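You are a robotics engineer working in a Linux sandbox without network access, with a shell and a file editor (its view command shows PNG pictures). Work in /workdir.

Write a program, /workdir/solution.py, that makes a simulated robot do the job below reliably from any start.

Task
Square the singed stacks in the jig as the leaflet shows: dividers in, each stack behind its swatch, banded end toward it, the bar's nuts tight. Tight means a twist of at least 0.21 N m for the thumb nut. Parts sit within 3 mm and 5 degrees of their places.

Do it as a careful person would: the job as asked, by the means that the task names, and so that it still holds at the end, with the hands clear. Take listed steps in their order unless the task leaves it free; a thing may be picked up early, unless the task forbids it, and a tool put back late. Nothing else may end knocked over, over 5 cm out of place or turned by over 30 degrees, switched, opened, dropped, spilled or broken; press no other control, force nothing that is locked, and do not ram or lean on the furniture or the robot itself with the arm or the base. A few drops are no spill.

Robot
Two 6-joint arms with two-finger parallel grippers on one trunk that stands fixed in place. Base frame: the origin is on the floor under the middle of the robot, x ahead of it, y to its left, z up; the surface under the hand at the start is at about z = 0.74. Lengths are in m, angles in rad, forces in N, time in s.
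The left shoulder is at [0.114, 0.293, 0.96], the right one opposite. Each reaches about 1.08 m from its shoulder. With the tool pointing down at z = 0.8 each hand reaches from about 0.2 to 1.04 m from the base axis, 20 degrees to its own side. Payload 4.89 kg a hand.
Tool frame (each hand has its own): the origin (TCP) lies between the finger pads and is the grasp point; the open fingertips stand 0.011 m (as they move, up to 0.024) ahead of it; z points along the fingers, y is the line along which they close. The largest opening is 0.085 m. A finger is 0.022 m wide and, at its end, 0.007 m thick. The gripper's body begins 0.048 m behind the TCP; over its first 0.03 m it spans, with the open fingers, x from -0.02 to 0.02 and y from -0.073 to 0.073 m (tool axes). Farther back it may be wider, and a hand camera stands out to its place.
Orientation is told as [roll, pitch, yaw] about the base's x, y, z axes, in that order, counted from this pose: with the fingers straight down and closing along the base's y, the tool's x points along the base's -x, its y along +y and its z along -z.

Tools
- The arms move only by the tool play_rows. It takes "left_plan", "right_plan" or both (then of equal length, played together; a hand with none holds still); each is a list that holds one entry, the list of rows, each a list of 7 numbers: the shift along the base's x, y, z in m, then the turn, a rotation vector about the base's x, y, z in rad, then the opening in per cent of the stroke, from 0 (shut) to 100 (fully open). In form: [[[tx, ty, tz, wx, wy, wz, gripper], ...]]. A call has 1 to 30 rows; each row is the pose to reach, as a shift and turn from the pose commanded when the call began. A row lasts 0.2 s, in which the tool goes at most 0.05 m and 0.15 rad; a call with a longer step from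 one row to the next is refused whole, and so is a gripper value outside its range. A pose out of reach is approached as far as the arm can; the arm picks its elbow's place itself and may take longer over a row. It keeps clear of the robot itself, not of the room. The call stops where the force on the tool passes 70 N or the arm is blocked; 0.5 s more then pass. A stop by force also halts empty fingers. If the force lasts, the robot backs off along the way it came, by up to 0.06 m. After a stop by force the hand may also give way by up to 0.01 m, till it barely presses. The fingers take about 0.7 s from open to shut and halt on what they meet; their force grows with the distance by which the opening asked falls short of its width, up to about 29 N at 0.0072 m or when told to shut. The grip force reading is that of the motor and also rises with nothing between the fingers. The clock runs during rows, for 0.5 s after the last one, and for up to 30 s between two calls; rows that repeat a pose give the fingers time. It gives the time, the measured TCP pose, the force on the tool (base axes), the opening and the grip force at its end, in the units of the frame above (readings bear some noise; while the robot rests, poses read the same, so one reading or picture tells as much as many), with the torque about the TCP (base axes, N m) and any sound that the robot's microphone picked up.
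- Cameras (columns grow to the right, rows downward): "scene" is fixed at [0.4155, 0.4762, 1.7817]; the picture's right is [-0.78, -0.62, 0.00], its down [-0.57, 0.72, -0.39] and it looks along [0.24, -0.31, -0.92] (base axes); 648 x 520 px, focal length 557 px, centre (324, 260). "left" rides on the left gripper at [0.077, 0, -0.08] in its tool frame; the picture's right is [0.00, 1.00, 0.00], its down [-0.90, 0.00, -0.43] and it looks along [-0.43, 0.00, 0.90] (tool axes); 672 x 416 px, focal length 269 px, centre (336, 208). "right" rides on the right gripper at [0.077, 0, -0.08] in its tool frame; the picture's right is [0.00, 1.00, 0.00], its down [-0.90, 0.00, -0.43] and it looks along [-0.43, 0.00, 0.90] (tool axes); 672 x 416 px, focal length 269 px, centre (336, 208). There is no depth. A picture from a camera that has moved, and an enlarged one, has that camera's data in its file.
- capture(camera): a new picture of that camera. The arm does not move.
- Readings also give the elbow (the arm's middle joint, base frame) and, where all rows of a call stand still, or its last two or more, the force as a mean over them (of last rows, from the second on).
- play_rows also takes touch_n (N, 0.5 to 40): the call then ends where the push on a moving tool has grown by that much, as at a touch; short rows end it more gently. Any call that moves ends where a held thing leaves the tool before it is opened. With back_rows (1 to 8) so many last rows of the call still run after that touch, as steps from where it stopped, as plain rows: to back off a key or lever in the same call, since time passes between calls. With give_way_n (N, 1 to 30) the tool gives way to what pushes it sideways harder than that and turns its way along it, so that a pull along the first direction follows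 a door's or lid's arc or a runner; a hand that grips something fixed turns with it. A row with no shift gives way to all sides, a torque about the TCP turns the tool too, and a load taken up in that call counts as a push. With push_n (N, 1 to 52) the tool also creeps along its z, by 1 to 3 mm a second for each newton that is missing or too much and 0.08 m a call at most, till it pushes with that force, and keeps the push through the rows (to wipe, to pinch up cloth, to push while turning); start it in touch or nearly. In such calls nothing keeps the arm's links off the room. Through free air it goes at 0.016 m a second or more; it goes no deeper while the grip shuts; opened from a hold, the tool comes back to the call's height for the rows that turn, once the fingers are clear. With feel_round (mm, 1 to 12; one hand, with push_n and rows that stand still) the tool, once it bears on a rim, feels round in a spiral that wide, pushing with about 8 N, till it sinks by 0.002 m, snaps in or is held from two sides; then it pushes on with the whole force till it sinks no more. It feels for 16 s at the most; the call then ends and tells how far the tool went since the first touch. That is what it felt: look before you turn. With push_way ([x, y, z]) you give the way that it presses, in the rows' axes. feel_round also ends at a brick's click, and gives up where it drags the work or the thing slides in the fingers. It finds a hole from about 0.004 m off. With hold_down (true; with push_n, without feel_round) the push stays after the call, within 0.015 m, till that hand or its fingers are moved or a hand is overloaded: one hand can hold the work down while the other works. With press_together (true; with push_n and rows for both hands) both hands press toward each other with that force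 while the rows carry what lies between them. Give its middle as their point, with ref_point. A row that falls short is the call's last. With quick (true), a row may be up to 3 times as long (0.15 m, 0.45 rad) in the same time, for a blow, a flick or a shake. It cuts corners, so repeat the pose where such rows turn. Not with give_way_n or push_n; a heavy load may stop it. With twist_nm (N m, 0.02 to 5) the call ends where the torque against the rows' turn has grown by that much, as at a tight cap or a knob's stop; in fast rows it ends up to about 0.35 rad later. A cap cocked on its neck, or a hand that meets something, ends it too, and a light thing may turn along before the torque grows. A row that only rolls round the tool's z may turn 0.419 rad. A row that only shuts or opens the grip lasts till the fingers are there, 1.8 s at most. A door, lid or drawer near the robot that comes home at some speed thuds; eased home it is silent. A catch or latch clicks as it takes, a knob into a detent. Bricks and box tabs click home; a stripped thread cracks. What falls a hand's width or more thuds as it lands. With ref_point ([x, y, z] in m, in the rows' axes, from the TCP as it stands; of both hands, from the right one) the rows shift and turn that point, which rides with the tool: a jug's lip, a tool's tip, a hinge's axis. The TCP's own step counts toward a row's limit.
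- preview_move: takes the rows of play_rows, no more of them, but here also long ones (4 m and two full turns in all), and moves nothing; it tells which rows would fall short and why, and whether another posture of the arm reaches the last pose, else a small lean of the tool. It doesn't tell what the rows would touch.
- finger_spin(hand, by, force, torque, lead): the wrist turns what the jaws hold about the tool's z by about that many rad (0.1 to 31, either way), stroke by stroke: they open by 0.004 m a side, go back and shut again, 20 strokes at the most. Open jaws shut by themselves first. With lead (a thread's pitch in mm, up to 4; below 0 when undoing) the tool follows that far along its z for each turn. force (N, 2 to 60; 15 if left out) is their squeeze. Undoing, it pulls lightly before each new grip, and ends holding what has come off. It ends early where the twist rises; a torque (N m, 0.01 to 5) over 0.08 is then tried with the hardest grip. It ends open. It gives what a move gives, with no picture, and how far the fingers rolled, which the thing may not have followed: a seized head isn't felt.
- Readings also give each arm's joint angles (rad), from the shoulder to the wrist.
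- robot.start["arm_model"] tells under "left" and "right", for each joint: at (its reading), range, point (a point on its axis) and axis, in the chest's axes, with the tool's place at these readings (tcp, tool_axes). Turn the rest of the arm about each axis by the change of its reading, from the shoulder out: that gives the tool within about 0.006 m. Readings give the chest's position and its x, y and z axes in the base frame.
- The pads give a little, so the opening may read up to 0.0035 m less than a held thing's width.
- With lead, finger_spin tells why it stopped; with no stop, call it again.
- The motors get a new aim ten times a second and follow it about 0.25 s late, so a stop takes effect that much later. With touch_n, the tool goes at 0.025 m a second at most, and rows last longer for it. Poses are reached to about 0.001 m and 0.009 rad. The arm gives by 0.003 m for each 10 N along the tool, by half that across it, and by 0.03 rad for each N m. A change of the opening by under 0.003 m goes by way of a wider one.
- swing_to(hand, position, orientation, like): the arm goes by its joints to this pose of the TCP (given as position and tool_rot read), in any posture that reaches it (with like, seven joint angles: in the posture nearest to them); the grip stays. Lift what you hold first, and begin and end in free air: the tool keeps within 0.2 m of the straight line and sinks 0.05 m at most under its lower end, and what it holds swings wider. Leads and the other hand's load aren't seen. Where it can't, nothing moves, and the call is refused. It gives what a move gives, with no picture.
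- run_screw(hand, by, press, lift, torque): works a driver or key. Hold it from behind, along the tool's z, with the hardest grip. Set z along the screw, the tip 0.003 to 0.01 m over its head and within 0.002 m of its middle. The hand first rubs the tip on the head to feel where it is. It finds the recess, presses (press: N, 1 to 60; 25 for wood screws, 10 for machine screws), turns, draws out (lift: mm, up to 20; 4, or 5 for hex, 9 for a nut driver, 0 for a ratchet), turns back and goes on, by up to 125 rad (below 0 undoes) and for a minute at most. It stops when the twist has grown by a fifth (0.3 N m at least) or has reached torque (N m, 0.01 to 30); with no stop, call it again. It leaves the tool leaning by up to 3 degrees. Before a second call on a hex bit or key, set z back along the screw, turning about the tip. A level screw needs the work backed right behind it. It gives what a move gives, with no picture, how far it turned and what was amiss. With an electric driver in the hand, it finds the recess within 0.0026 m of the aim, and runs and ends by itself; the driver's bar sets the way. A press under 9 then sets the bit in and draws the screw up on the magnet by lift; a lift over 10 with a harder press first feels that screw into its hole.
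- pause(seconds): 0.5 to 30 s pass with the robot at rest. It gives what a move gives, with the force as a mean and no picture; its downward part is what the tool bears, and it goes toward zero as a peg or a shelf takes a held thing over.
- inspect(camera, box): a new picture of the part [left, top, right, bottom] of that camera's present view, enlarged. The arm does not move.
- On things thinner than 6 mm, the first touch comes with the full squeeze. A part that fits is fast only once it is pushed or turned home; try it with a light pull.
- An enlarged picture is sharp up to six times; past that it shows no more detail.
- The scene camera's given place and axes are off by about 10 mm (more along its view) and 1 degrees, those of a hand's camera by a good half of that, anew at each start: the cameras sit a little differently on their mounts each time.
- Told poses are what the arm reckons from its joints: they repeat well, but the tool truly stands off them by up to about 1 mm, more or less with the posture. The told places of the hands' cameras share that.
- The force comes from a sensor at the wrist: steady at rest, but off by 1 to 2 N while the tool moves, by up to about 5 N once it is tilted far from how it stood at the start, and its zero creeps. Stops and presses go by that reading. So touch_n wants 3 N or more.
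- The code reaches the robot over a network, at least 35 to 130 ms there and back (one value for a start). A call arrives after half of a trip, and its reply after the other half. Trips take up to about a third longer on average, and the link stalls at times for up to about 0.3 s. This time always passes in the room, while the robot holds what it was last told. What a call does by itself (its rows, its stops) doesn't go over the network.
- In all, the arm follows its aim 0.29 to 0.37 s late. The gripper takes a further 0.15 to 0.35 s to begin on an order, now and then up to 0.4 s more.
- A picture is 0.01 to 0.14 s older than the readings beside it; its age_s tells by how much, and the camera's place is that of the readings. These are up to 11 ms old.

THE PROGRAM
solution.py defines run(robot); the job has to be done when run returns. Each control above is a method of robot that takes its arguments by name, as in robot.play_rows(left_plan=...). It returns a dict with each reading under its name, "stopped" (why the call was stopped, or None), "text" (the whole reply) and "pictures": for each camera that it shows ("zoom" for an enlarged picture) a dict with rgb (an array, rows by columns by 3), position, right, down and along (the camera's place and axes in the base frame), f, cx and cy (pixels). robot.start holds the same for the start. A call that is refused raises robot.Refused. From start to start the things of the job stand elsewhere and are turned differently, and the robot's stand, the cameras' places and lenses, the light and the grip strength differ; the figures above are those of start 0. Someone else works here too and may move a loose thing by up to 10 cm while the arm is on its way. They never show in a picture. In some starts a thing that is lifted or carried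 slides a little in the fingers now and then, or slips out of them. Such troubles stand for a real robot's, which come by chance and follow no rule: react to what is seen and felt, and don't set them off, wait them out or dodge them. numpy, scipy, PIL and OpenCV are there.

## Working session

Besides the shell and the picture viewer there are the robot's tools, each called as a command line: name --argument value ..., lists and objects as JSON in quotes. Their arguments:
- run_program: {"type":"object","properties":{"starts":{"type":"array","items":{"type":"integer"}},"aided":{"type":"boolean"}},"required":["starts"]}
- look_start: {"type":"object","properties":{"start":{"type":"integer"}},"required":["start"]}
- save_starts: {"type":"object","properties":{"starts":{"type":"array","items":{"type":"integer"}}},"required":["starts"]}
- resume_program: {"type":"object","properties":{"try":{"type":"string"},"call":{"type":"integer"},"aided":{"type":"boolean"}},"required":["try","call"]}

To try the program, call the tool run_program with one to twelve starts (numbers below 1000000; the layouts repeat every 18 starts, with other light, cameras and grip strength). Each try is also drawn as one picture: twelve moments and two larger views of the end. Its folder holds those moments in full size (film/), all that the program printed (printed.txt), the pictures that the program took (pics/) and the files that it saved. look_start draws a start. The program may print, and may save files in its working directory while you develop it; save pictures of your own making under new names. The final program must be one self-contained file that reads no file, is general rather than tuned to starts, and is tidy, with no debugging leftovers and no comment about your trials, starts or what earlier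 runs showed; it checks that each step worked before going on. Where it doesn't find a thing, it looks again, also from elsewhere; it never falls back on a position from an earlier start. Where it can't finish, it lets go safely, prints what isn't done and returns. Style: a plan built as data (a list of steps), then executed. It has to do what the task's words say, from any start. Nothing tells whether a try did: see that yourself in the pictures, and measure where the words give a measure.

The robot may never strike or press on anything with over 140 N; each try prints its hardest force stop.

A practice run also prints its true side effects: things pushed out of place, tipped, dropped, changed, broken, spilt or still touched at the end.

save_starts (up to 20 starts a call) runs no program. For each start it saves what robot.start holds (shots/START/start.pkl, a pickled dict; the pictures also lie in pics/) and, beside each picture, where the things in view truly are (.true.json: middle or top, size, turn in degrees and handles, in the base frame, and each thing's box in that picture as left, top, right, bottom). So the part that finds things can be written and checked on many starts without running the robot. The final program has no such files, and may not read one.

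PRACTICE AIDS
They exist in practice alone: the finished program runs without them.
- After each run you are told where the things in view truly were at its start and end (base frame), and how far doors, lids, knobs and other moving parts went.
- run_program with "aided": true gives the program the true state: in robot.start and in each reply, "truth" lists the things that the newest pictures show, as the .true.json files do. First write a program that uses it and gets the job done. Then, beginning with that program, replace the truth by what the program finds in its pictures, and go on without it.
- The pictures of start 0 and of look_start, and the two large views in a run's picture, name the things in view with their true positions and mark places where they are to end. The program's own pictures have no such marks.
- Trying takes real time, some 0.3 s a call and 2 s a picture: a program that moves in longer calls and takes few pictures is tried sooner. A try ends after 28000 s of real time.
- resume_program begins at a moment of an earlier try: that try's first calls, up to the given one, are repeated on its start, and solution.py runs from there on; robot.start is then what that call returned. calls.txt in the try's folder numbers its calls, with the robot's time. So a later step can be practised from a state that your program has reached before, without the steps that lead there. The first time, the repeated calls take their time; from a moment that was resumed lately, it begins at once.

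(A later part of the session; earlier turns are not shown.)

```bash
cd /workdir && cat src/20_vision.py src/25_hunt.py
```

```text
# ------------------------------------------------------------------ vision

def without(things, *left_out):
    return [thing for thing in things if thing not in left_out]


def camera_pose(picture):
    axes = np.array([picture["right"], picture["down"], picture["along"]]).T
    return pose(picture["position"], Rotation.from_matrix(axes).as_matrix())


@dataclass
class Camera:
    """The hand camera's told place on the tool, how far it truly is from there, and its idea of grey."""
    mount: np.ndarray
    error: np.ndarray = field(default_factory=pose)
    grey: np.ndarray = field(default_factory=lambda: np.full(3, 120.0))


class View:
    """One picture, with its edges sorted by direction."""

    DIRECTIONS = 12

    def __init__(self, picture, camera, opening):
        self.camera, self.told, self.earlier = camera, camera_pose(picture), None
        self.focal, self.centre = picture["f"], np.array([picture["cx"], picture["cy"]]) - 0.5
        self.rgb = np.asarray(picture["rgb"], np.uint8)
        self.size = np.array(self.rgb.shape[1::-1])
        self.hand = Solids(finger_pieces(opening + 3 * MM) + [PALM])
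        tones = np.log(self.rgb + np.float32(25))
        self.tones = cv2.GaussianBlur(tones, (0, 0), 0.7)
        self.gaps, self.grain = self.edge_gaps(cv2.GaussianBlur(tones, (0, 0), 1.0))
        self.cache = {}

    @classmethod
    def edge_gaps(cls, tones):
        """For each direction, every pixel's distance, in quarter pixels, to the nearest edge that runs that way."""
        dx, dy = (cv2.Sobel(tones, cv2.CV_32F, *order) / 8 for order in ((1, 0), (0, 1)))
        channel = (dx ** 2 + dy ** 2).argmax(2)[..., None]
        dx, dy = (np.take_along_axis(slope, channel, 2)[..., 0] for slope in (dx, dy))
        grain = float(np.percentile(np.hypot(dx, dy), 30))
        level = max(0.012, 2.6 * grain) * 4000
        edges = cv2.Canny(np.int16(dx * 4000), np.int16(dy * 4000), level, 1.6 * level, L2gradient=True) > 0
        runs = np.arctan2(dx, -dy)
        gaps = [cv2.distanceTransform(np.uint8(~(edges & (np.cos(2 * (runs - way)) > np.cos(40 * DEG)))), cv2.DIST_L2, 3)
                for way in np.arange(cls.DIRECTIONS) * np.pi / cls.DIRECTIONS]
        return np.uint8(np.minimum(gaps, 63) * 4 + 0.5), grain

    @property
    def pose(self):
        return self.told @ self.camera.error

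    @property
    def eye(self):
        return self.pose[:3, 3]

    @property
    def tool(self):
        return self.told @ inverse(self.camera.mount)

    def pixels(self, seen):
        """Picture places of points given in the camera's frame."""
        return seen[..., :2] / np.maximum(seen[..., 2:], 0.005) * self.focal + self.centre

    def project(self, points):
        return self.pixels(carry(inverse(self.pose), points))

    def remembered(self, name, make):
        state = self.camera.error.tobytes(), self.camera.grey.tobytes()
        if self.cache.get(name, [None])[0] != state:
            self.cache[name] = state, make()
        return self.cache[name][1]

    def free_pixels(self):
        """The picture without its border and without the fingers."""
        free = np.zeros(self.rgb.shape[:2], np.uint8)
        free[4:-4, 4:-4] = 1
        for cloud in self.hand.clouds:
            cv2.fillConvexPoly(free, cv2.convexHull(np.int32(self.project(carry(self.tool, cloud)))), 0)
        return free > 0

    def lookup(self, pixels):
        """Rows and columns for picture places, and whether the picture shows them."""
        columns, rows = np.moveaxis(np.clip(pixels + 0.5, 0, self.size - 1).astype(np.intp), -1, 0)
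        return rows, columns, self.remembered("free", self.free_pixels)[rows, columns]

    def likeness(self, colour):
        return self.remembered(colour, lambda: likeness(cv2.blur(np.float32(self.rgb), (3, 3)), self.camera.grey, colour))

    def novelty(self):
        """How much each pixel differs from the earlier picture from this place, from 0 to 1."""
        if self.earlier is None:
            return np.float32(0.7)
        change = cv2.GaussianBlur(self.tones - np.log(self.earlier + np.float32(25)), (0, 0), 1.5)
        change = np.abs(change - np.median(change)).max(2)
        return np.clip(cv2.dilate(change, np.ones((5, 5))) / 0.15, 0, 1)

    def depths(self, things):
        """For each pixel, how far along the view the nearest of the things is."""
        depths = np.full(self.rgb.shape[:2], 9, np.float32)
        for thing in things:
            relative = inverse(self.pose) @ thing.pose
            for cloud, planes in zip(thing.shape.solids.clouds, thing.shape.solids.planes @ inverse(relative)):
                outline = cv2.convexHull(np.int32(self.pixels(carry(relative, cloud)) + 0.5))
                rows, columns = np.nonzero(cv2.fillConvexPoly(np.zeros(depths.shape, np.uint8), outline, 1))
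                rays = np.c_[(np.c_[columns, rows] - self.centre) / self.focal, np.ones(len(rows))]
                front = planes[planes[:, 3] > 0]
                entries = (front[:, 3] / np.maximum(-rays @ front[:, :3].T, 1e-6)).max(1, initial=0)
                depths[rows, columns] = np.minimum(depths[rows, columns], entries)
        return depths

    def spot(self, seen, depths=None):
        """Rows and columns for points in the camera's frame, and whether they show in front of the depths."""
        rows, columns, shown = self.lookup(self.pixels(seen))
        return rows, columns, shown if depths is None else shown & (seen[..., 2] < depths[rows, columns] + 8 * MM)

    def edge_misses(self, seen, tangents, depths=None):
        """How far edge points (camera frame) lie from like edges in the picture: in px, in m, and if shown."""
        rows, columns, shown = self.spot(seen, depths)
        runs = tangents[..., :2] * seen[..., 2:] - seen[..., :2] * tangents[..., 2:]
        way = np.rint(np.arctan2(runs[..., 1], runs[..., 0]) * self.DIRECTIONS / np.pi).astype(np.intp)
        gaps = self.gaps[way % self.DIRECTIONS, rows, columns] * np.float32(0.25)
        return gaps, gaps * seen[..., 2] / self.focal, shown

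    def hidden(self, points, things, own=None):
        """Which points the fingers or the things hide. own is the thing whose points they are."""
        hidden = np.zeros(len(points), bool)
        screens = [(thing.shape.solids, thing.pose, -0.5 * MM if thing is own else MM) for thing in things]
        for solids, place, grown in screens + [(self.hand, self.tool, MM)]:
            local = inverse(place)
            hidden[~hidden] = solids.hide(carry(local, points[~hidden]), carry(local, self.eye), grown)
        return hidden

    def visible_edges(self, thing, others):
        """The thing's edge points that nothing hides, and their directions, in its own frame."""
        points, tangents = thing.shape.edges if thing.pose[2, 2] > 0.9 else thing.shape.all_edges
        pixels = self.project(carry(thing.pose, points))
        keep = np.flatnonzero(((pixels > 3) & (pixels < self.size - 4)).all(1))
        keep = keep[~self.hidden(carry(thing.pose, points[keep]), [thing, *without(others, thing)], thing)]
        return points[keep], tangents[keep]

    def contrasts(self, place, points, tangents, steps):
        """For edge points: their pixels, their normals, and the picture's contrast at steps (px) along those."""
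        pixels = self.project(carry(place, points))
        runs = unit(self.project(carry(place, points + 1e-4 * tangents)) - pixels)
        normals = np.c_[-runs[:, 1], runs[:, 0]]
        grid = (pixels[:, None, None] + steps[:, None, None] * normals[:, None, None]
                + np.arange(-2, 3)[:, None] * runs[:, None, None]).reshape(len(points), -1, 2).astype(np.float32)
        profiles = cv2.remap(self.tones, grid[..., 0], grid[..., 1], cv2.INTER_CUBIC, borderMode=cv2.BORDER_REPLICATE)
        profiles = np.exp(profiles.reshape(len(points), len(steps), 5, 3).mean(2))
        return pixels, normals, np.linalg.norm((profiles[:, 2:] - profiles[:, :-2]) / profiles.mean(1, keepdims=True), axis=2)

    def match_edges(self, place, points, tangents, radius):
        """Finds the picture's edge within radius of each point: the points, their pixels, the normals there."""
        radii = np.clip(radius * self.focal / carry(inverse(self.pose) @ place, points)[:, 2], 1.5, 14)
        steps = span(np.ceil(radii.max()) + 1.5, 0.5)
        pixels, normals, slopes = self.contrasts(place, points, tangents, steps)
        before, peak, after = slopes[:, :-2], slopes[:, 1:-1], slopes[:, 2:]
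        floor = max(0.014, 2 * self.grain)
        merit = ((peak >= before) & (peak > after) & (peak > floor)) * np.sqrt(np.minimum(peak, 0.2))
        merit = merit * np.exp(-(steps[2:-2] / radii[:, None]) ** 2) * (np.abs(steps[2:-2]) <= radii[:, None])
        best = np.arange(len(points)), merit.argmax(1)
        offsets = steps[2:-2][best[1]] + 0.25 * (before - after)[best] / np.minimum((before - 2 * peak + after)[best], -1e-9)
        found = merit[best] > 0
        return points[found], (pixels + offsets[:, None] * normals)[found], normals[found]


def likeness(rgb, grey, colour):
    """How well pixels pass for a named colour, from 0 to 1, going by their tint against grey."""
    red, green, blue = np.moveaxis(np.log((rgb + 6) / (grey + 6)), -1, 0)
    features = red - green, green - blue, (red + green + blue) / 3
    outside = [np.maximum(low - value, value - high) / soft
               for value, (low, high), soft in zip(features, COLOURS[colour], (0.08, 0.08, 0.2))]
    return np.clip(1 - np.max(outside, 0), 0, 1).astype(np.float32)


# Ranges of log(red / green), log(green / blue) and log brightness.
COLOURS = {
    "red": ((0.55, 2.0), (-0.2, 0.4), (-2.0, 0.5)),
    "blue": ((-1.0, -0.15), (-1.3, -0.3), (-2.0, 0.5)),
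    "brown": ((0.3, 0.6), (0.15, 0.6), (-1.8, -0.2)),
    "black": ((-0.15, 0.12), (-0.2, 0.12), (-3.0, -0.75)),
    "grey": ((-0.08, 0.1), (-0.15, 0.08), (-0.5, 0.8)),
    "steel": ((-0.08, 0.1), (-0.15, 0.1), (-0.6, 1.2)),
    "brass": ((-0.05, 0.5), (0.55, 2.5), (-1.5, 1.2)),
    "wooden": ((0.15, 0.4), (0.22, 0.7), (-0.7, 0.7)),
    "green": ((-0.7, -0.15), (0.0, 0.4), (-1.0, 0.5)),
    "white": ((-0.05, 0.18), (-0.05, 0.25), (0.3, 1.5)),
}


def grey_of(views):
    """What grey looks like to a camera: the middle of the pixels with little tint."""
    pixels = np.concatenate([view.rgb[view.free_pixels()][::17] for view in views]).astype(float)
    tint = np.zeros(2)
    for limit in (0.3, 0.15, 0.08):
        tints = np.diff(np.log(pixels + 6), axis=1)
        plain = (np.abs(tints - tint).max(1) < limit) & (pixels.sum(1) > 100)
        tint = np.median(tints[plain], 0)
    return np.median(pixels[plain], 0)


def edge_rows(view, place, points, pixels, normals):
    """Misses in px, and how they change as the thing (own frame) or the camera (own frame) moves."""
    relative = inverse(view.pose) @ place
    seen = carry(relative, points)
    misses = ((pixels - view.pixels(seen)) * normals).sum(1)
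    pull = np.c_[normals, -(normals * seen[:, :2]).sum(1) / seen[:, 2]] * view.focal / seen[:, 2:]
    own = pull @ relative[:3, :3]
    return misses, np.c_[own, np.cross(points, own)], -np.c_[pull, np.cross(seen, pull)]


def solve(misses, slopes, scale, prior_misses, prior_slopes):
    """One robust least-squares step, held by a prior."""
    weights = EDGE_WEIGHT / (1 + (misses / scale) ** 2)
    return np.linalg.solve(slopes.T @ (slopes * weights[:, None]) + prior_slopes.T @ prior_slopes,
                           slopes.T @ (misses * weights) + prior_slopes.T @ prior_misses)


EDGE_WEIGHT = 0.5


def freedom(x, y, z, about_x, about_y, about_z):
    """How far a thing may be from where it is expected, in its own frame: mm, then degrees."""
    return np.array([x * MM, y * MM, z * MM, about_x * DEG, about_y * DEG, about_z * DEG])


STANDING = freedom(20, 20, 1.0, 0.3, 0.3, 10)
FREE = freedom(20, 20, 10, 6, 6, 10)


def fit(thing, views, others, leeway=STANDING, expected=None, radii=(3, 1.6, 0.9), axes=pose()):
    """Moves the thing's pose onto the edges in the views. Returns the share of its edges that they show.

    The leeway counts from the expected pose, in axes that ride with the thing.
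    """
    expected = thing.pose if expected is None else expected
    back = inverse(axes)
    to_axes = np.block([[back[:3, :3], np.cross(back[:3, 3], back[:3, :3].T).T], [np.zeros((3, 3)), back[:3, :3]]])
    for radius in radii:
        visible = [(view, *view.visible_edges(thing, others)) for view in views]
        visible = [entry for entry in visible if len(entry[1]) >= 6]
        if not visible:
            return 0.0
        for _ in range(2):
            matches = [(view, view.match_edges(thing.pose, *edges, radius * MM)) for view, *edges in visible]
            for _ in range(3):
                misses, slopes, _ = map(np.concatenate, zip(*(edge_rows(view, thing.pose, *match) for view, match in matches)))
                strayed = untwist(inverse(expected @ axes) @ thing.pose @ axes)
                step = solve(misses, slopes, 0.2 + 0.4 * radius, -strayed / leeway, to_axes / leeway[:, None])
                thing.pose = thing.pose @ twist(step)
    return support(thing, views, others)


def edge_weights(shape, points, tangents):
    """Weights by which the few points on a thing's ends count about as much as the many on its sides."""
    sides = (np.abs(tangents[:, 1]) > 0.5) & (np.abs(points[:, 1]) < 0.85 * shape.high[1])
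    return np.where(sides, 1, np.clip(sides.sum() / max((~sides).sum(), 1), 1, 4)).astype(np.float32)


def support(thing, views, others):
    """The share of the thing's visible edges that the pictures show."""
    hits = total = 0
    for view in views:
        points, tangents = view.visible_edges(thing, others)
        relative = inverse(view.pose) @ thing.pose
        in_pixels, in_metres, _ = view.edge_misses(carry(relative, points), tangents @ relative[:3, :3].T)
        weights = edge_weights(thing.shape, points, tangents)
        hits, total = hits + weights @ ((in_pixels < 1.2) | (in_metres < 0.7 * MM)), total + weights.sum()
    return float(hits / max(total, 15))


def crispness(thing, views, others):
    """How strong the pictures' contrast is right on the thing's visible edges, from 0 to 1."""
    strength = total = 0
    for view in views:
        points, tangents = view.visible_edges(thing, others)
        if len(points):
            slopes = view.contrasts(thing.pose, points, tangents, span(0.5, 0.5))[2][:, 0]
            weights = edge_weights(thing.shape, points, tangents)
            strength, total = strength + weights @ np.sqrt(np.minimum(slopes / 0.25, 1)), total + weights.sum()
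    return float(strength / max(total, 15))


def best_fit(thing, views, others, starts, leeway, axes=pose()):
    """Fits the thing from each of several starts and keeps the crispest result. Returns its support."""
    expected, results = thing.pose, []
    for start in [expected, *starts]:
        thing.pose = start
        share = fit(thing, views, others, leeway, expected, (4, 2, 1, 0.6), axes)
< truncated lines 292-344 >
...ews:
        points, tangents = view.visible_edges(thing, others)
        stride = 1 + len(points) // 120
        if len(points) >= 6:
            scores += len(points) * rate(thing, places, view, (points[::stride], tangents[::stride]), slack)
    if scores.any():
        thing.pose = places[scores.argmax()]


def level_tries(thing, step, count, heights=0):
    """Poses round a thing's own: shifted on the level, and turned by as much at its ends."""
    angle = 0 if thing.shape is NUT else span(count * step, step) / thing.shape.high[:2].max()
    tries = nudges(span(count * step, step), span(count * step, step), heights, about_z=angle)
    return shift(*thing.pose[:3, 3]) @ tries @ pose(rotation=thing.pose[:3, :3])


def search(shape, colour, views, cells, stances, count):
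    """Rough poses of a shape over cells (x, y), in the given stances at any heading; the best come first."""
    def scores_of(tries, stride):
        edges = [values[::stride] for values in shape.outline]
        return np.sort([rate(Thing(shape, colour, None), tries, view, edges, 9 * MM) for view in views], 0)[-2:].mean(0)

    places = []
    for stance in stances:
        crown, votes = np.c_[cells, np.full(len(cells), carry(stance, shape.spots)[:, 2].mean())], []
        for view in views:
            rows, columns, shown = view.lookup(view.project(crown))
            votes.append(cv2.dilate(view.likeness(colour), np.ones((7, 7)))[rows, columns] * shown)
        spots = np.tile(np.eye(4), (len(cells), 1, 1))
        spots[:, :2, 3] = cells
        spots = spots[np.sort(votes, 0)[-2:].min(0) > 0.5]
        for angle in np.arange(0, shape.period, 6) * DEG:
            tries = spots @ turn(z=angle) @ stance
            if len(tries) > 200:
                tries = tries[np.argsort(-scores_of(tries, len(shape.outline[0]) // 9))[:200]]
            places.append(tries)
    places, found = np.concatenate(places), []
    scores = scores_of(places, 1) if len(places) else np.zeros(1)
    while len(found) < count and scores.max() > 0.15:
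        found.append(places[scores.argmax()])
        near = np.linalg.norm(places[:, :3, 3] - found[-1][:3, 3], axis=1) < 20 * MM
        aligned = (places[:, :3, :3] * found[-1][:3, :3]).sum((1, 2)) > 2.85
        scores[near & (aligned | (shape is NUT))] = 0
    return found


def overlaps(thing, others):
    core = carry(thing.pose, thing.shape.core)
    return any((other.shape.solids.distance(carry(inverse(other.pose), core)) < 0).mean() > 0.1
               for other in without(others, thing))


def fit_freely(thing, views, others):
    """Fits a thing at any tilt, and levels it if it then nearly stands. Returns how certain it is there."""
    if thing.shape.reversible and thing.pose[2, 2] < 0:
        thing.pose = thing.pose @ about(thing.shape.middle, turn(x=np.pi))
    fit(thing, views, others, FREE, axes=shift(*thing.shape.middle))
    tilt = np.cross(thing.pose[:3, 2], UP)
    if thing.pose[2, 2] > np.cos((12 if thing.shape is NUT else 1.7) * DEG):
        thing.pose = about(thing.middle, turn(*tilt)) @ thing.pose
        fit(thing, views, others, STANDING, radii=(0.9,))
    return certainty(thing, views, others)


def settle(thing, views, others, reach):
    """Fits a thing that stands within reach of where it is believed. Returns how certain it is there."""
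    snap(thing, views, others, level_tries(thing, reach / 3, 3), reach / 1.5)
    snap(thing, views, others, level_tries(thing, reach / 8, 2, span(4 * MM, 4 * MM)), 3 * MM)
    return fit_freely(thing, views, others)


def detect(shape, colour, views, cells, others, stances):
    """Things of this shape and colour as (certainty, thing), the likeliest first."""
    found = []
    for place in search(shape, colour, views, cells, stances, 8):
        for half_turn in range(1 + (shape.period == 360)):
            thing = Thing(shape, colour, shift(*place[:3, 3]) @ turn(z=half_turn * np.pi) @ pose(rotation=place[:3, :3]))
            if not overlaps(thing, others):
                found.append((settle(thing, views, others, 15 * MM), thing))
    return sorted(found, key=lambda entry: -entry[0])


def sight(thing, view, reach):
    """A copy of the thing, put where it seems to be to a camera that may be off by reach, and its support."""
    copy, away = Thing(thing.shape, thing.colour, thing.pose), unit(thing.middle - view.eye)
    for step in (reach / 4, reach / 12):
        tries = level_tries(copy, step, 4)
        snap(copy, [view], [], np.concatenate([shift(*away * depth) @ tries for depth in span(4 * step, 2 * step)]),
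             max(2 * step, 3 * MM))
    return copy, fit(copy, [view], [], freedom(20, 20, 20, 1.5, 1.5, 10))


def calibrate(jig, views):
    """Finds the camera's error from views of the jig from many sides. Returns each view's support."""
    camera = views[0].camera
    leeway = np.r_[freedom(50, 50, 5, 0.3, 0.3, 30), freedom(10, 10, 20, 1.5, 1.5, 1.5)]
    for reach in (25 * MM, 10 * MM, 5 * MM):
        sightings = [(view, *sight(jig, view, reach)) for view in views]
        matches = [(view, view.match_edges(copy.pose, *view.visible_edges(copy, []), 0.9 * MM))
                   for view, copy, share in sightings if share > 0.5]
        if len(matches) < 3:
            break
        level = shift(*jig.pose[:2, 3], TABLE_Z) @ turn(z=heading(jig.pose))
        for scale in (20, 8, 3, 1.5, 1, 1, 1):
            rows = [edge_rows(view, jig.pose, *match) for view, match in matches]
            misses, of_jig, of_camera = map(np.concatenate, zip(*rows))
            step = solve(misses, np.c_[of_jig, of_camera], scale,
                         -np.r_[untwist(inverse(level) @ jig.pose), untwist(camera.error)] / leeway, np.diag(1 / leeway))
            jig.pose, camera.error = jig.pose @ twist(step[:6]), camera.error @ twist(step[6:])
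    return np.array([support(jig, [view], []) for view in views])


class Terrain:
    """How high things stand over each millimetre of the table."""

    def __init__(self, things, floor=0.0):
        corners = np.vstack([thing.corners for thing in things])[:, :2]
        self.origin = corners.min(0) - 40 * MM
        self.heights = np.full(self.cells(corners.max(0) + 40 * MM)[::-1], floor, np.float32)
        self.grown = {}
        for thing in things:
            for cloud, planes in zip(thing.shape.solids.clouds, thing.shape.solids.planes):
                self.add(carry(thing.pose, cloud), planes @ inverse(thing.pose))

    def cells(self, places):
        return np.rint((places - self.origin) / MM).astype(np.int32)

    def add(self, corners, planes):
        cells = self.cells(corners[:, :2])
        low, high = cells.min(0), cells.max(0) + 1
        covered = cv2.fillConvexPoly(np.zeros((high - low)[::-1], np.uint8), cv2.convexHull(cells - low), 1)
        x, y = np.meshgrid(*(self.origin[axis] + np.arange(low[axis], high[axis]) * MM for axis in (0, 1)))
        tops = np.min([-(a * x + b * y + d) / c for a, b, c, d in planes if c > 0.1], 0)
        patch = self.heights[low[1]:high[1], low[0]:high[0]]
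        np.maximum(patch, covered * np.minimum(tops, corners[:, 2].max()), out=patch, casting="unsafe")

    def shortfall(self, points, margin_mm):
        """How far the points must rise to clear everything by the margin; below 0 if they do."""
        if margin_mm not in self.grown:
            kernel = cv2.getStructuringElement(cv2.MORPH_ELLIPSE, (2 * abs(margin_mm) + 1,) * 2)
            self.grown[margin_mm] = (cv2.dilate if margin_mm > 0 else cv2.erode)(self.heights, kernel)
        cells = np.clip(self.cells(points[..., :2]), 0, np.array(self.heights.shape[::-1]) - 1)
        return (self.grown[margin_mm][cells[..., 1], cells[..., 0]] + margin_mm * MM - points[..., 2]).max(-1)

    def margin(self, points):
        """The widest of a few margins, in mm, that the points keep."""
        return next((margin for margin in (6, 4, 2, 1) if self.shortfall(points, margin) < 0), 0)


class Hunt:
    """A search for a thing that may lie any way up, among things whose places are known.

    Many random poses are drawn where the views show its colour, and the best of them climb by random steps.
    """

    # Poses kept, tries for each, and length of a step in mm.
    ROUNDS = [(2400, 8, 10), (1200, 12, 8), (600, 20, 6), (200, 40, 5), (200, 40, 4), (200, 40, 3), (80, 60, 2), (40, 80, 1.3)]

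    def __init__(self, thing, views, others, table):
        def few(values, count):
            return np.float32(values[np.linspace(0, len(values) - 1, min(count, len(values))).astype(int)])

        self.thing, self.shape, self.views, self.others, self.table = thing, thing.shape, views, others, table
        self.random = np.random.default_rng(len(views))
        self.points, self.tangents = (few(values, 100) for values in self.shape.all_edges)
        self.core, self.skin = few(self.shape.core, 24), few(self.shape.skin, 150)
        self.weights = edge_weights(self.shape, self.points, self.tangents)
        self.ways = np.float32(unit(self.random.normal(size=(200, 3))))
        self.facing = np.array([~self.shape.solids.hide(self.points, way, -0.5 * MM) for way in self.ways * 10])
        self.terrain = Terrain(others, table)
        self.layers = []
        for view in views:
            depths = view.depths(others)
            explained = view.depths([other for other in others if other.colour == thing.colour]) < depths + MM
            colour = view.likeness(thing.colour) * (0.3 + 0.7 * view.novelty()) * np.where(explained & (depths < 9), 0.5, 1)
            self.layers.append((view, depths, np.float32(colour)))

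    def seeds(self, cells, count):
        """Random poses that rest on the terrain over the cells, most of them with a face downward."""
        voxels = np.vstack([np.c_[cells, np.full(len(cells), self.table + height)] for height in np.arange(0.01, 0.2, 0.02)])
        voxels = voxels[np.abs(self.terrain.shortfall(voxels[:, None], 8) + 0.035) < 0.05]
        votes, voters = np.ones(len(voxels)), 0
        for view, depths, colour in self.layers:
            rows, columns, shown = view.spot(carry(inverse(view.pose), voxels), depths)
            votes[shown] *= cv2.dilate(colour, np.ones((5, 5)))[rows, columns][shown] + 0.01
            voters = voters + shown
        chances = votes ** (5 / np.maximum(voters, 1)) * np.minimum(voters, 2) ** 3 + 1e-12
        voxels = self.random.choice(voxels, count, p=chances / chances.sum())
        hull = ConvexHull(self.shape.solids.corners)
        areas = np.linalg.norm(np.cross(*np.diff(hull.points[hull.simplices], axis=1).transpose(1, 0, 2)), axis=1)
        ups = self.random.choice(np.vstack([UP, -hull.equations[:, :3]]), count, p=np.r_[0.2, 0.8 * areas / areas.sum()])
        ups = unit(ups + self.random.normal(size=(count, 3)) * self.random.choice([0, 0.1, 0.4], (count, 1)))
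        aheads = unit(np.cross(ups, self.random.normal(size=(count, 3))))
        places = np.tile(np.eye(4), (count, 1, 1))
        places[:, :3, :3] = np.stack([aheads, np.cross(ups, aheads), ups], 1)
        places[:, :3, 3] = voxels - (places[:, :3, :3] @ self.random.choice(self.core, count)[..., None])[..., 0]
        places[:, 2, 3] += in_batches(lambda batch: self.terrain.shortfall(carry_each(batch, self.skin), -3), places) + 6 * MM
        return places

    def rate(self, places, slack):
        """How well each pose agrees with the edges, the colours and the terrain, from 0 to 1."""
        on_edges = edges_shown = in_colour = core_shown = 0
        for view, depths, colour in self.layers:
            relative = np.float32(inverse(view.pose) @ places)
            rows, columns, shown = view.spot(carry_each(relative, self.core), depths)
            if shown.any():
                in_colour, core_shown = in_colour + (colour[rows, columns] * shown).sum(1), core_shown + shown.sum(1)
                axes = relative[:, :3, :3]
                toward_eye = -carry_each(relative, np.float32([self.shape.middle])) @ axes
                _, misses, shown = view.edge_misses(carry_each(relative, self.points), self.tangents @ axes.transpose(0, 2, 1), depths)
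                shown &= self.facing[(toward_eye[:, 0] @ self.ways.T).argmax(1)]
                on_edges = on_edges + (np.clip(1 - misses / slack, 0, 1) * shown) @ self.weights
                edges_shown = edges_shown + shown @ self.weights
        points = carry_each(places, self.skin)
        unrest = np.maximum(self.terrain.shortfall(points, -5), 0) + np.maximum(-self.terrain.shortfall(points, 10) - 12 * MM, 0)
        return (on_edges / (edges_shown + 0.4 * self.weights.sum()) * (0.1 + in_colour / (core_shown + 0.3 * len(self.core)))
                * np.exp(-unrest / (15 * MM)))

    def climb(self, places, tries, step):
        """Moves each pose to the best of some tries round it. Returns the poses, the best first."""
        half = (self.shape.high - self.shape.low) / 2
        steps = self.random.normal(size=(len(places), tries, 6)) * step / np.r_[1, 1, 1, np.sqrt(half @ half - half ** 2)]
        steps *= self.random.random(steps.shape) < 0.5
        steps[:, :1] = 0
        tried = places[:, None] @ about(self.shape.middle, twists(steps.reshape(-1, 6))).reshape(-1, tries, 4, 4)
        scores = in_batches(lambda batch: self.rate(batch, 2 * MM + 1.2 * step), tried.reshape(-1, 4, 4)).reshape(-1, tries)
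        return tried[np.arange(len(tried)), scores.argmax(1)][np.argsort(-scores.max(1))]

    def distinct(self, places, count):
        """The first few of the poses that put the thing in different rooms."""
        found, clouds = [], carry_each(places, self.shape.solids.corners)
        while len(places) and len(found) < count:
            found.append(places[0])
            apart = np.linalg.norm(clouds[:, :, None] - clouds[0], axis=-1).min(2).max(1) > 10 * MM
            places, clouds = places[apart], clouds[apart]
        return np.array(found)

    def run(self, cells, guess):
        """The likeliest finds as (certainty, thing), the best first."""
        places = np.concatenate([self.climb(self.seeds(cells, 40000), 1, 10 * MM)[:2400], np.tile(guess, (10, 1, 1))])
        half_turns = about(self.shape.middle, twists(np.c_[np.zeros((3, 3)), np.pi * np.eye(3)]))
        for number, (kept, tries, step) in enumerate(self.ROUNDS):
            if number:
                places = places[:kept]
            if number == 4 and not self.shape.reversible:
                places = np.concatenate([places, np.repeat((self.distinct(places, 6)[:, None] @ half_turns).reshape(-1, 4, 4), 5, 0)])
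            places = self.climb(places, tries, step * MM)
        finds = [Thing(self.shape, self.thing.colour, place) for place in [*self.distinct(places, 6), guess]]
        finds = [(fit_freely(find, self.views, self.others), find) for find in finds]
        return sorted([entry for entry in finds if not overlaps(entry[1], self.others)], key=lambda entry: -entry[0])
```

```bash
cd /workdir && cat src/30_arm.py src/40_plan.py
```

```text
# --------------------------------------------------------------------- arm

class Arm:
    """One arm: its reach, its moves and its latest readings."""

    STROKE = 0.0852

    def __init__(self, robot, side):
        self.robot, self.side = robot, side
        self.reply = robot.start
        self.opening = self.width
        model = robot.start["arm_model"][side]
        points = np.array(model["point"]) + robot.start["chest position"]
        axes, tcp = np.array(model["axis"]), np.add(model["tcp"], robot.start["chest position"])
        wrist = points[6] + axes[6] * ((points[5] - points[6]) @ axes[6])
        self.base = points[0]
        self.upper, self.fore = (np.linalg.norm(np.cross(points[j] - points[i], axes[1])) for i, j in ((1, 3), (3, 4)))
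        self.wrist_length = abs((wrist - points[4]) @ axes[5])
        self.hand_length = np.linalg.norm(wrist - tcp)
        self.sideways = (wrist - self.base) @ axes[1]
        self.roll_limit = model["range"][6][1]

    def reading(self, name):
        return self.reply[f"{self.side}_{name}"]

    @property
    def pose(self):
        rotation = Rotation.from_euler("xyz", self.reading("tool_rot")).as_matrix()
        return pose(self.reading("position"), rotation) @ POINTING_DOWN

    @property
    def width(self):
        return self.reading("grip_width")

    def posture(self, tool):
        """For a tool pose: reach to spare, the last joint's angle, and points along wrist and forearm."""
        x_axis, _, z_axis, tcp = tool[:3].T
        wrist = tcp - self.hand_length * z_axis
        out = wrist - self.base
        bearing = np.arctan2(out[1], out[0]) - np.arcsin(np.clip(self.sideways / np.hypot(*out[:2]), -1, 1))
        across = np.array([-np.sin(bearing), np.cos(bearing), 0])
        link = unit(np.cross(z_axis, across))
        bend = wrist - self.wrist_length * link
        hinge = bend - across * self.sideways
        spare = self.upper + self.fore - np.linalg.norm(hinge - self.base)
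        roll = np.arctan2(np.cross(link, x_axis) @ z_axis, -link @ x_axis)
        links = [wrist + 0.06 * z_axis, wrist, (wrist + bend) / 2, bend, (bend + hinge) / 2, hinge,
                 *(hinge + part * (self.base - hinge) for part in (0.1, 0.2, 0.3))]
        return spare, roll, np.array(links)

    def reaches(self, tool, spare=0.003):
        has, roll, _ = self.posture(tool)
        return has > spare and abs(roll) < self.roll_limit - 0.1

    def within_reach(self, tool):
        """The pose, drawn toward the shoulder as far as the arm's reach asks."""
        inward = unit((self.base - tool[:3, 3]) * (1, 1, 0))
        return shift(*inward * 1.2 * max(0, 0.002 - self.posture(tool)[0])) @ tool

    def route(self, start, goal, stride=1.0):
        """Tool poses along a straight line, yawing the way round that the last joint allows."""
        def split(tool):
            yaw = np.arctan2(-tool[0, 1], tool[1, 1])
            return yaw, turn(z=-yaw) @ pose(rotation=tool[:3, :3])

        (yaw, tilt), (goal_yaw, goal_tilt) = split(start), split(goal)
        sweep = wrap(goal_yaw - yaw)
        sweep += 2 * np.pi * round((self.posture(goal)[1] - self.posture(start)[1] - sweep) / (2 * np.pi))
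        lean, way = rotvec(goal_tilt @ tilt.T), goal[:3, 3] - start[:3, 3]
        rows = max(np.linalg.norm(way) / 0.045, (abs(sweep) + np.linalg.norm(lean)) / 0.14) / stride
        pace = np.ones(int(rows) + 2)
        pace[0] = pace[-1] = 0.5
        return [pose(start[:3, 3] + part * way) @ turn(z=yaw + part * sweep) @ turn(*(part * lean)) @ tilt
                for part in np.cumsum(pace) / pace.sum()]

    def call(self, control, **arguments):
        self.reply = getattr(self.robot, control)(**arguments)
        return self.reply["stopped"] or next((name for name in self.reply if "out of reach" in name), None)

    def play(self, rows, **options):
        """Plays rows of shift and turn at the present opening; tells why they were stopped, if they were."""
        percent = float(np.clip(100 * self.opening / self.STROKE, 0, 100))
        plan = [[*map(float, row), percent] for row in rows]
        return self.call("play_rows", **{f"{self.side}_plan": [plan]}, **options)

    def follow(self, route, start=None):
        """Plays a route of tool poses. start is the present pose, where a picture told it more finely."""
        here = self.pose if start is None else start
        for first in range(0, len(route), 29):
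            leg = route[first:first + 29]
            rows = [[*(tool[:3, 3] - here[:3, 3]), *rotvec(tool @ inverse(here))] for tool in leg]
            stopped = self.play(rows + rows[-1:])
            if stopped:
                raise Setback(f"the arm was stopped on its way: {stopped}")
            here = leg[-1]

    def move(self, goal, start=None, stride=1.0):
        self.follow(self.route(self.pose if start is None else start, goal, stride), start)

    def feel(self, way, legs, touch):
        """Goes one way by legs of (length, step) until the push grows by touch. Tells whether it did."""
        steps = np.concatenate([np.full(count, length / count) for length, step in legs if length > 0
                                for count in [int(np.ceil(length / step))]])
        for first in range(0, len(steps), 30):
            if self.play([[*way * length, 0, 0, 0] for length in np.cumsum(steps[first:first + 30])], touch_n=touch):
                return True
        return False

    def grip(self, opening):
        self.opening = min(opening, self.STROKE)
        self.play([[0] * 6] * 4)


# -------------------------------------------------------- grasps and moves

@dataclass
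class Grasp:
    """The tool's pose in a thing's frame, the thing's width there, and what speaks against the grasp.

    lever runs from where the pads touch to the centre of mass, in breadths of that contact.
    blindness counts only where the grasp is to seat the thing.
    """
    hold: np.ndarray
    width: float
    lever: np.ndarray
    cost: float
    blindness: float = np.inf

    def hand(self, play):
        return hand_points(round(self.width / MM), round(min(self.width + play, Arm.STROKE) / MM))


PAD = block(span(10 * MM, 2 * MM), [0], -np.arange(1, 38, 2) * MM)
SIDEWAYS = pose(rotation=[[0, 0, -1], [-1, 0, 0], [0, 1, 0]])
HEFT = {DIVIDER: 0.35, STACK: 0.6, BAR: 0.6, NUT: 0.0}
BLINDNESS = {DIVIDER: 1.5, STACK: 1.5, BAR: 8.0}
# Where the fingers can span a thing's height: slopes in degrees and places along it in mm.
CROSSINGS = {DIVIDER: ([0], span(90, 10)), STACK: ([13, 17, 21], np.arange(-56, -20, 4)), BAR: ([0], span(60, 20))}


def grasp_at(shape, tips, width, touching):
    """The grasp with the fingertips at this pose and these points of the pads on the thing."""
    mass = shape.middle + ((0, -7.5 * MM, 3 * MM) if shape is STACK else 0)
    contact = touching.mean(0)
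    breadth = 2 * np.linalg.norm(touching - contact, axis=1).mean()
    return Grasp(tips @ shift(z=-finger_reach(width)), width, (mass - contact) / breadth, 3.5 * (1 - len(touching) / len(PAD)))


def blindness(shape, hold):
    """How poorly the hand's camera would see where a held thing ends."""
    points, tangents = shape.outline
    ends = points[(np.abs(tangents[:, 0]) > 0.9) & (np.abs(np.abs(points[:, 1]) - 0.105) < 0.025)]
    eye = np.array([77, 0, -80]) * MM
    sights = carry(inverse(hold), ends) - eye
    angles = np.arctan2(sights[:, 0], sights[:, 2]) / DEG
    slant = unit(ends[angles.argmax()] - carry(hold, eye))[1]
    return BLINDNESS[shape] * (1 if angles.max() > 8 else min(1, 1.5 * slant ** 2)) + 0.3 * (angles.min() < -60)


def thickness_grasps(shape):
    """Grasps across the thickness: from above and, where the underside differs, from below."""
    sides = [pose(), about(shape.middle, turn(x=np.pi))][:2 - shape.reversible]
    leans = [lean * DEG for lean in span(70, 5) if abs(lean) >= 40 or lean % 10 == 0]
    for side, y in itertools.product(sides, span(shape.high[1] - 14 * MM, 6 * MM)):
        column = block([0], [y], np.arange(0, 0.12, 0.5 * MM))
        top = column[shape.solids.distance(carry(side, column)) < 1e-6][:, 2].max()
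        for lean, half_turn in itertools.product(leans, (0, 1)):
            depths = [12 * (1 - np.cos(lean)) - 11 * np.sin(abs(lean))] if shape is BAR else [0, 5, 10, 15, 20, 25]
            for depth in depths:
                tips = (side @ shift(0, y, top - depth * MM) @ turn(x=lean) @ turn(z=(half_turn + 0.5) * np.pi)
                        @ POINTING_DOWN @ shift(z=12 * MM))
                touching = carry(tips, PAD)[shape.solids.distance(carry(tips, PAD)) < 0]
                if len(touching) >= 40:
                    grasp = grasp_at(shape, tips, 2 * shape.high[0], touching)
                    grasp.blindness = blindness(shape, grasp.hold)
                    yield grasp


def height_grasps(shape):
    """Grasps across the height, for a thing that lies on its side."""
    half, leans = shape.high[0], np.array([0, 15, 30, 35, 40, 45, 50, 55, -15, -30, -35, -40, -45, -50, -55]) * DEG
    for slope, place, lean, side in itertools.product(*CROSSINGS[shape], leans, (1, -1)):
        outline = carry(turn(x=-slope * DEG), shape.edges[0])
        for depth, half_turn in itertools.product(np.arange(2 * half - 3.5 * MM, 9 * MM, -3 * MM), (0, 1)):
            tips = (shift(side * (half - depth + 11 * MM * np.sin(abs(lean))), place * MM)
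                    @ turn(z=lean + (side < 0) * np.pi) @ SIDEWAYS @ turn(z=half_turn * np.pi))
            touching = carry(tips, PAD)[np.abs(carry(tips, PAD)[:, 0]) < half]
            between = outline[np.abs(outline[:, 1] - touching[:, 1].mean()) < np.ptp(touching[:, 1]) / 2 + 2.5 * MM, 2]
            width, centred = np.ptp(between), turn(x=slope * DEG) @ shift(z=(between.min() + between.max()) / 2)
            if width < Arm.STROKE - 3.5 * MM:
                grasp = grasp_at(shape, centred @ tips, width, carry(centred, touching))
                grasp.cost += max(width - 76 * MM, 0) / (3 * MM)
                yield grasp


def nut_grasps():
    """Grasps across the rim, of which only those from above can screw it on, and grasps across the faces."""
    axis = block([0], [0], np.linspace(HUB * MM, NUT.high[2], 12))
    leans = [side * lean for side in (-1, 1) for lean in (15, 30, 45, 60, 75, 90, 105, 120, 135, 150, 165)]
    for yaw in np.arange(0, 360, 15) * DEG:
        centred = shift(*axis.mean(0)) @ turn(z=yaw)
        for lean, aside, deep in [(0, 0, 7), *itertools.product(leans, (-5, 0, 5), (0, 3, 6))]:
            tips = centred @ turn(y=lean * DEG) @ POINTING_DOWN @ shift(aside * MM, 0, deep * MM)
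            x, _, z = carry(inverse(tips), axis).T
            held = np.mean((np.abs(x) < 11 * MM) & (z < 0))
            if held > 0.4:
                yield Grasp(tips @ shift(z=-finger_reach(29 * MM)), 29 * MM, np.zeros(3), 3 * (1 - held), np.inf if lean else 0)
        for side, deep in itertools.product((0, np.pi), (-2 * MM, 3 * MM, 8 * MM)):
            tips = shift(*NUT.middle) @ turn(z=yaw) @ SIDEWAYS @ turn(z=side) @ shift(z=deep)
            yield Grasp(tips @ shift(z=-finger_reach(NUT.high[2])), NUT.high[2], np.zeros(3), 1.5 - 100 * deep)


@functools.lru_cache
def grasps(shape):
    return list(nut_grasps() if shape is NUT else itertools.chain(thickness_grasps(shape), height_grasps(shape)))


class Ground:
    """Where the table or a board is bare, going by colour, within an outline that is known to lie on the table."""

    STEP = 5 * MM

    def __init__(self, views, things, outline, table):
        self.origin = outline.min_bound - 2 * self.STEP
        self.grid = np.dstack(np.meshgrid(*(np.arange(low, high + 2 * self.STEP, self.STEP)
                                            for low, high in zip(self.origin, outline.max_bound)), indexing="ij"))
        self.inside = depth_inside(outline, self.grid)
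        self.room, self.level = np.zeros((2, *self.inside.shape))
        depths = [cv2.erode(view.depths(things), np.ones((7, 7))) for view in views]
        for colour, level in (("grey", table), ("green", table + BOARD)):
            points, votes = np.dstack([self.grid, np.full(self.inside.shape, level)]), 0
            for view, in_front in zip(views, depths):
                rows, columns, shown = view.spot(carry(inverse(view.pose), points), in_front)
                votes = votes + shown * (view.likeness(colour)[rows, columns] - 0.6)
            bare = (votes > 0) & (self.inside > 0)
            self.room[bare] = cv2.distanceTransform(np.uint8(bare), cv2.DIST_L2, 3)[bare] * self.STEP
            self.level[bare] = level

    def places(self, shape, stance):
        """Poses in which a shape in this stance has bare ground under it, and how unsafe each is."""
        points = carry(stance, shape.skin)
        centring = shift(*-carry(stance, shape.middle)[:2], -points[:, 2].min())
        foot = carry(centring, points[points[:, 2] < points[:, 2].min() + GUIDES])
        spots = np.dstack([self.grid, self.level])[::4, ::4][self.room[::4, ::4] > 15 * MM]
        places = (twists(np.c_[spots, 0 * spots])[:, None] @ nudges(about_z=np.arange(0, 360, 30) * DEG)).reshape(-1, 4, 4)
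        cells = np.rint((carry_each(places, foot[::3])[..., :2] - self.origin) / self.STEP).astype(int)
        under = tuple(np.clip(cells, 0, np.array(self.room.shape) - 1).transpose(2, 0, 1))
        room, inside = self.room[under].min(1), self.inside[under].min(1)
        costs = np.maximum(1 - room / (25 * MM), 0) + 2 * np.maximum(1 - inside / 0.1, 0)
        return (places @ centring @ stance)[room > 9 * MM], costs[room > 9 * MM]


@dataclass
class Move:
    """Taking a thing by a grasp to a goal: its seat (final), or a place to stand for a while."""
    thing: Thing
    grasp: Grasp
    goal: np.ndarray
    cost: float
    final: bool


MARGIN_COST = {6: 0, 4: 0.2, 2: 0.7, 1: 2.0, 0: np.inf}
PLAY_TO_TAKE, PLAY_TO_LEAVE, STAND_OFF = 9 * MM, 5 * MM, 0.09
# How a thing may be set down on its way to its seat, from the last stop to the first: upright, on end or tipping, flat.
STANCES = {
    DIVIDER: [[pose()], [turn(x=90 * DEG), turn(x=-90 * DEG)], [turn(y=90 * DEG), turn(y=-90 * DEG)]],
    STACK: [[pose()], [turn(x=86.1 * DEG)], [turn(y=90 * DEG), turn(y=-90 * DEG)]],
    BAR: [[pose()], [turn(y=45 * DEG), turn(y=-45 * DEG)]],
    NUT: [[pose()], [turn(x=90 * DEG)]],
}


class Planner:
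    """Finds the moves of one thing among obstacles."""

    def __init__(self, arm, thing, obstacles, table, ground):
        self.arm, self.thing, self.shape, self.table, self.ground = arm, thing, thing.shape, table, ground
        self.terrain, self.grasps = Terrain(obstacles), grasps(thing.shape)
        self.approaches = np.array([grasp.hold[:3, 2] for grasp in self.grasps])
        self.torques = np.cross([grasp.hold[:3, 1] for grasp in self.grasps], [grasp.lever for grasp in self.grasps])

    def stance_costs(self, place):
        """For each grasp, how awkward the hand's lean and the load's pull on the pads are with the thing at this pose."""
        leans = np.arccos(np.clip(-self.approaches @ place[2, :3], -1, 1)) / DEG
        pulls = HEFT[self.shape] * np.abs(self.torques @ place[2, :3]) ** 1.5
        return np.where(leans < 72, (leans / 40) ** 2 + pulls, np.inf) / 2

    def suits(self, place, grasp):
        """Whether the hand keeps clear of the thing itself and of what it rests on."""
        thing, tool, hand = Thing(self.shape, "", place), place @ grasp.hold, grasp.hand(PLAY_TO_TAKE)
        floor = min(thing.corners[:, 2].min(), self.table + GUIDES)
        return (carry(tool, hand)[:, 2].min() > floor + 1.2 * MM
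                and self.shape.solids.distance(carry(grasp.hold, HAND_BODY)).min() > 5 * MM
                and (upright(place) or Terrain([thing]).shortfall(carry(tool @ shift(z=-STAND_OFF), hand), 6) < 0))

    def room_cost(self, place, grasp, play):
        """How tight it is for the arm to work the fingers with the thing at this pose, and to come and go."""
        tool = place @ grasp.hold
        path = [tool] if upright(place) else [tool @ shift(z=-back) for back in np.linspace(0, STAND_OFF, 5)]
        if carry(tool, HAND_BODY)[:, 2].min() < self.table + GUIDES + 3 * MM:
            return np.inf
        if not all(self.arm.reaches(stop) for stop in (tool, path[-1], shift(z=0.13) @ tool)):
            return np.inf
        spare, _, links = self.arm.posture(tool)
        balls = (links[:, None] + JOINT_BALL).reshape(-1, 3)
        if self.terrain.shortfall(balls, 6) > 0 or balls[:, 2].min() < self.table + GUIDES:
            return np.inf
        hand = carry_each(np.array(path), grasp.hand(play)).reshape(-1, 3)
        return MARGIN_COST[self.terrain.margin(hand)] + max(0, 1 - spare / 0.015)

    def moves(self, start, goals, goal_costs, final):
        """Moves from a start to goals of one stance, the handiest first."""
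        if not len(goals):
            return []
        costs = np.array([grasp.cost + (grasp.blindness if final else 0) for grasp in self.grasps])
        costs += self.stance_costs(start) + self.stance_costs(goals[0])
        found, bound = [], np.inf
        for cost, grasp in ((costs[index], self.grasps[index]) for index in np.argsort(costs)):
            if cost >= bound:
                break
            cost += min(self.room_cost(start, grasp, PLAY_TO_TAKE), 1 + self.room_cost(start, grasp, PLAY_TO_LEAVE)) \
                if self.suits(start, grasp) else np.inf
            if cost < bound and self.suits(goals[0], grasp):
                for goal, goal_cost in zip(goals, goal_costs):
                    total = cost + goal_cost + self.room_cost(goal, grasp, PLAY_TO_LEAVE)
                    total += 0.05 * np.linalg.norm(rotvec(inverse(start) @ goal))
                    found.append(Move(self.thing, grasp, goal, total, final))
                    bound = min(bound, total if final else total - goal_cost - 0.7)
        return sorted([move for move in found if move.cost < np.inf], key=lambda move: move.cost)

    def parkings(self, start, stances):
        """Moves from a start to bare ground, in any of the stances."""
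        found = []
        for stance in stances if self.ground else []:
            places, costs = self.ground.places(self.shape, stance)
            if len(places):
                points = carry_each(places, self.shape.skin[::7])
                costs += sum(0.7 * (self.terrain.shortfall(points, margin) > 0) for margin in (25, 50))
                costs += np.where(self.terrain.shortfall(points, 12) > 0, np.inf, 0)
                costs += 2 * np.linalg.norm(places[:, :2, 3] - start[:2, 3], axis=1)
                costs += 10 * np.maximum(np.linalg.norm(places[:, :2, 3] - self.arm.base[:2], axis=1) - 0.75, 0)
                best = np.argsort(costs)[:min(240, np.isfinite(costs).sum())]
                found += self.moves(start, places[best], costs[best], final=False)
        return sorted(found, key=lambda move: move.cost)

    def first_move(self, start, seats, stops=3):
        """The first move on a way from a start to one of the seats, with at most so many stops; None if there is none."""
        direct = self.moves(start, seats, np.zeros(len(seats)), final=True)
        if direct:
            return direct[0]
        for later_stops, stances in enumerate(STANCES[self.shape][:stops]):
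            for move in self.parkings(start, stances)[:12:2]:
                tipping = self.shape is BAR and later_stops
                if tipping or self.first_move(move.goal, seats, later_stops):
                    return move
        return None

    def move_aside(self):
        """A move to bare ground, as near to upright as can be; None if there is none."""
        return next((move for stances in STANCES[self.shape] for move in self.parkings(self.thing.pose, stances)), None)
```

```bash
cd /workdir && sed -n 285,350p src/20_vision.py
```

```text
def best_fit(thing, views, others, starts, leeway, axes=pose()):
    """Fits the thing from each of several starts and keeps the crispest result. Returns its support."""
    expected, results = thing.pose, []
    for start in [expected, *starts]:
        thing.pose = start
        share = fit(thing, views, others, leeway, expected, (4, 2, 1, 0.6), axes)
        strayed = np.linalg.norm(thing.corners - carry(expected, thing.shape.solids.corners), axis=1).mean()
        results.append((crispness(thing, views, others) - 0.03 * min(strayed / (3 * MM), 1), share, thing.pose))
    _, share, thing.pose = max(results, key=lambda result: result[0])
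    return share


def tint(thing, views, others):
    """How well what shows of the thing's top, or of its whole body, has its colour, from 0 to 1."""
    def share(points, screens):
        marks = []
        for view in views:
            rows, columns, shown = view.lookup(view.project(points))
            shown[shown] = ~view.hidden(points[shown], screens, thing)
            marks.append(view.likeness(thing.colour)[rows[shown], columns[shown]])
        marks = np.concatenate(marks)
        return float(marks.sum() / max(len(marks), 0.3 * len(points)))

    others = without(others, thing)
    return max(share(carry(thing.pose, thing.shape.spots), [thing, *others]),
               share(carry(thing.pose, thing.shape.core[::3]), others))


def certainty(thing, views, others):
    return support(thing, views, others) * tint(thing, views, others)


def in_batches(function, places):
    return np.concatenate([function(places[first:first + 400]) for first in range(0, len(places), 400)])


def rate(thing, places, view, edges, slack):
    """How well each of many poses of a thing agrees with a view's edges and colours, from 0 to 1."""
    def rate_batch(relative):
        _, misses, shown = view.edge_misses(carry_each(relative, points), tangents @ relative[:, :3, :3].transpose(0, 2, 1))
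        rows, columns, spotted = view.spot(carry_each(relative, spots))
        on_edges = (np.clip(1 - misses / slack, 0, 1) * shown) @ weights / np.maximum(shown @ weights, 0.7 * weights.sum())
        in_colour = (view.likeness(thing.colour)[rows, columns] * spotted).sum(1) / np.maximum(spotted.sum(1), 1)
        return on_edges * (0.2 + 0.8 * in_colour)

    points, tangents, spots = (np.float32(values) for values in (*edges, thing.shape.spots))
    weights = edge_weights(thing.shape, points, tangents)
    return in_batches(rate_batch, np.float32(inverse(view.pose) @ places))


def nudges(x=0, y=0, z=0, about_x=0, about_y=0, about_z=0):
    """All poses on a grid of shifts along and turns about the axes."""
    return twists(block(*(np.atleast_1d(values) for values in (x, y, z, about_x, about_y, about_z))))


def snap(thing, views, others, places, slack):
    """Gives the thing the one among nearby poses that its visible edges agree with best."""
    scores = np.zeros(len(places))
    for view in views:
        points, tangents = view.visible_edges(thing, others)
        stride = 1 + len(points) // 120
        if len(points) >= 6:
            scores += len(points) * rate(thing, places, view, (points[::stride], tangents[::stride]), slack)
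    if scores.any():
        thing.pose = places[scores.argmax()]
```

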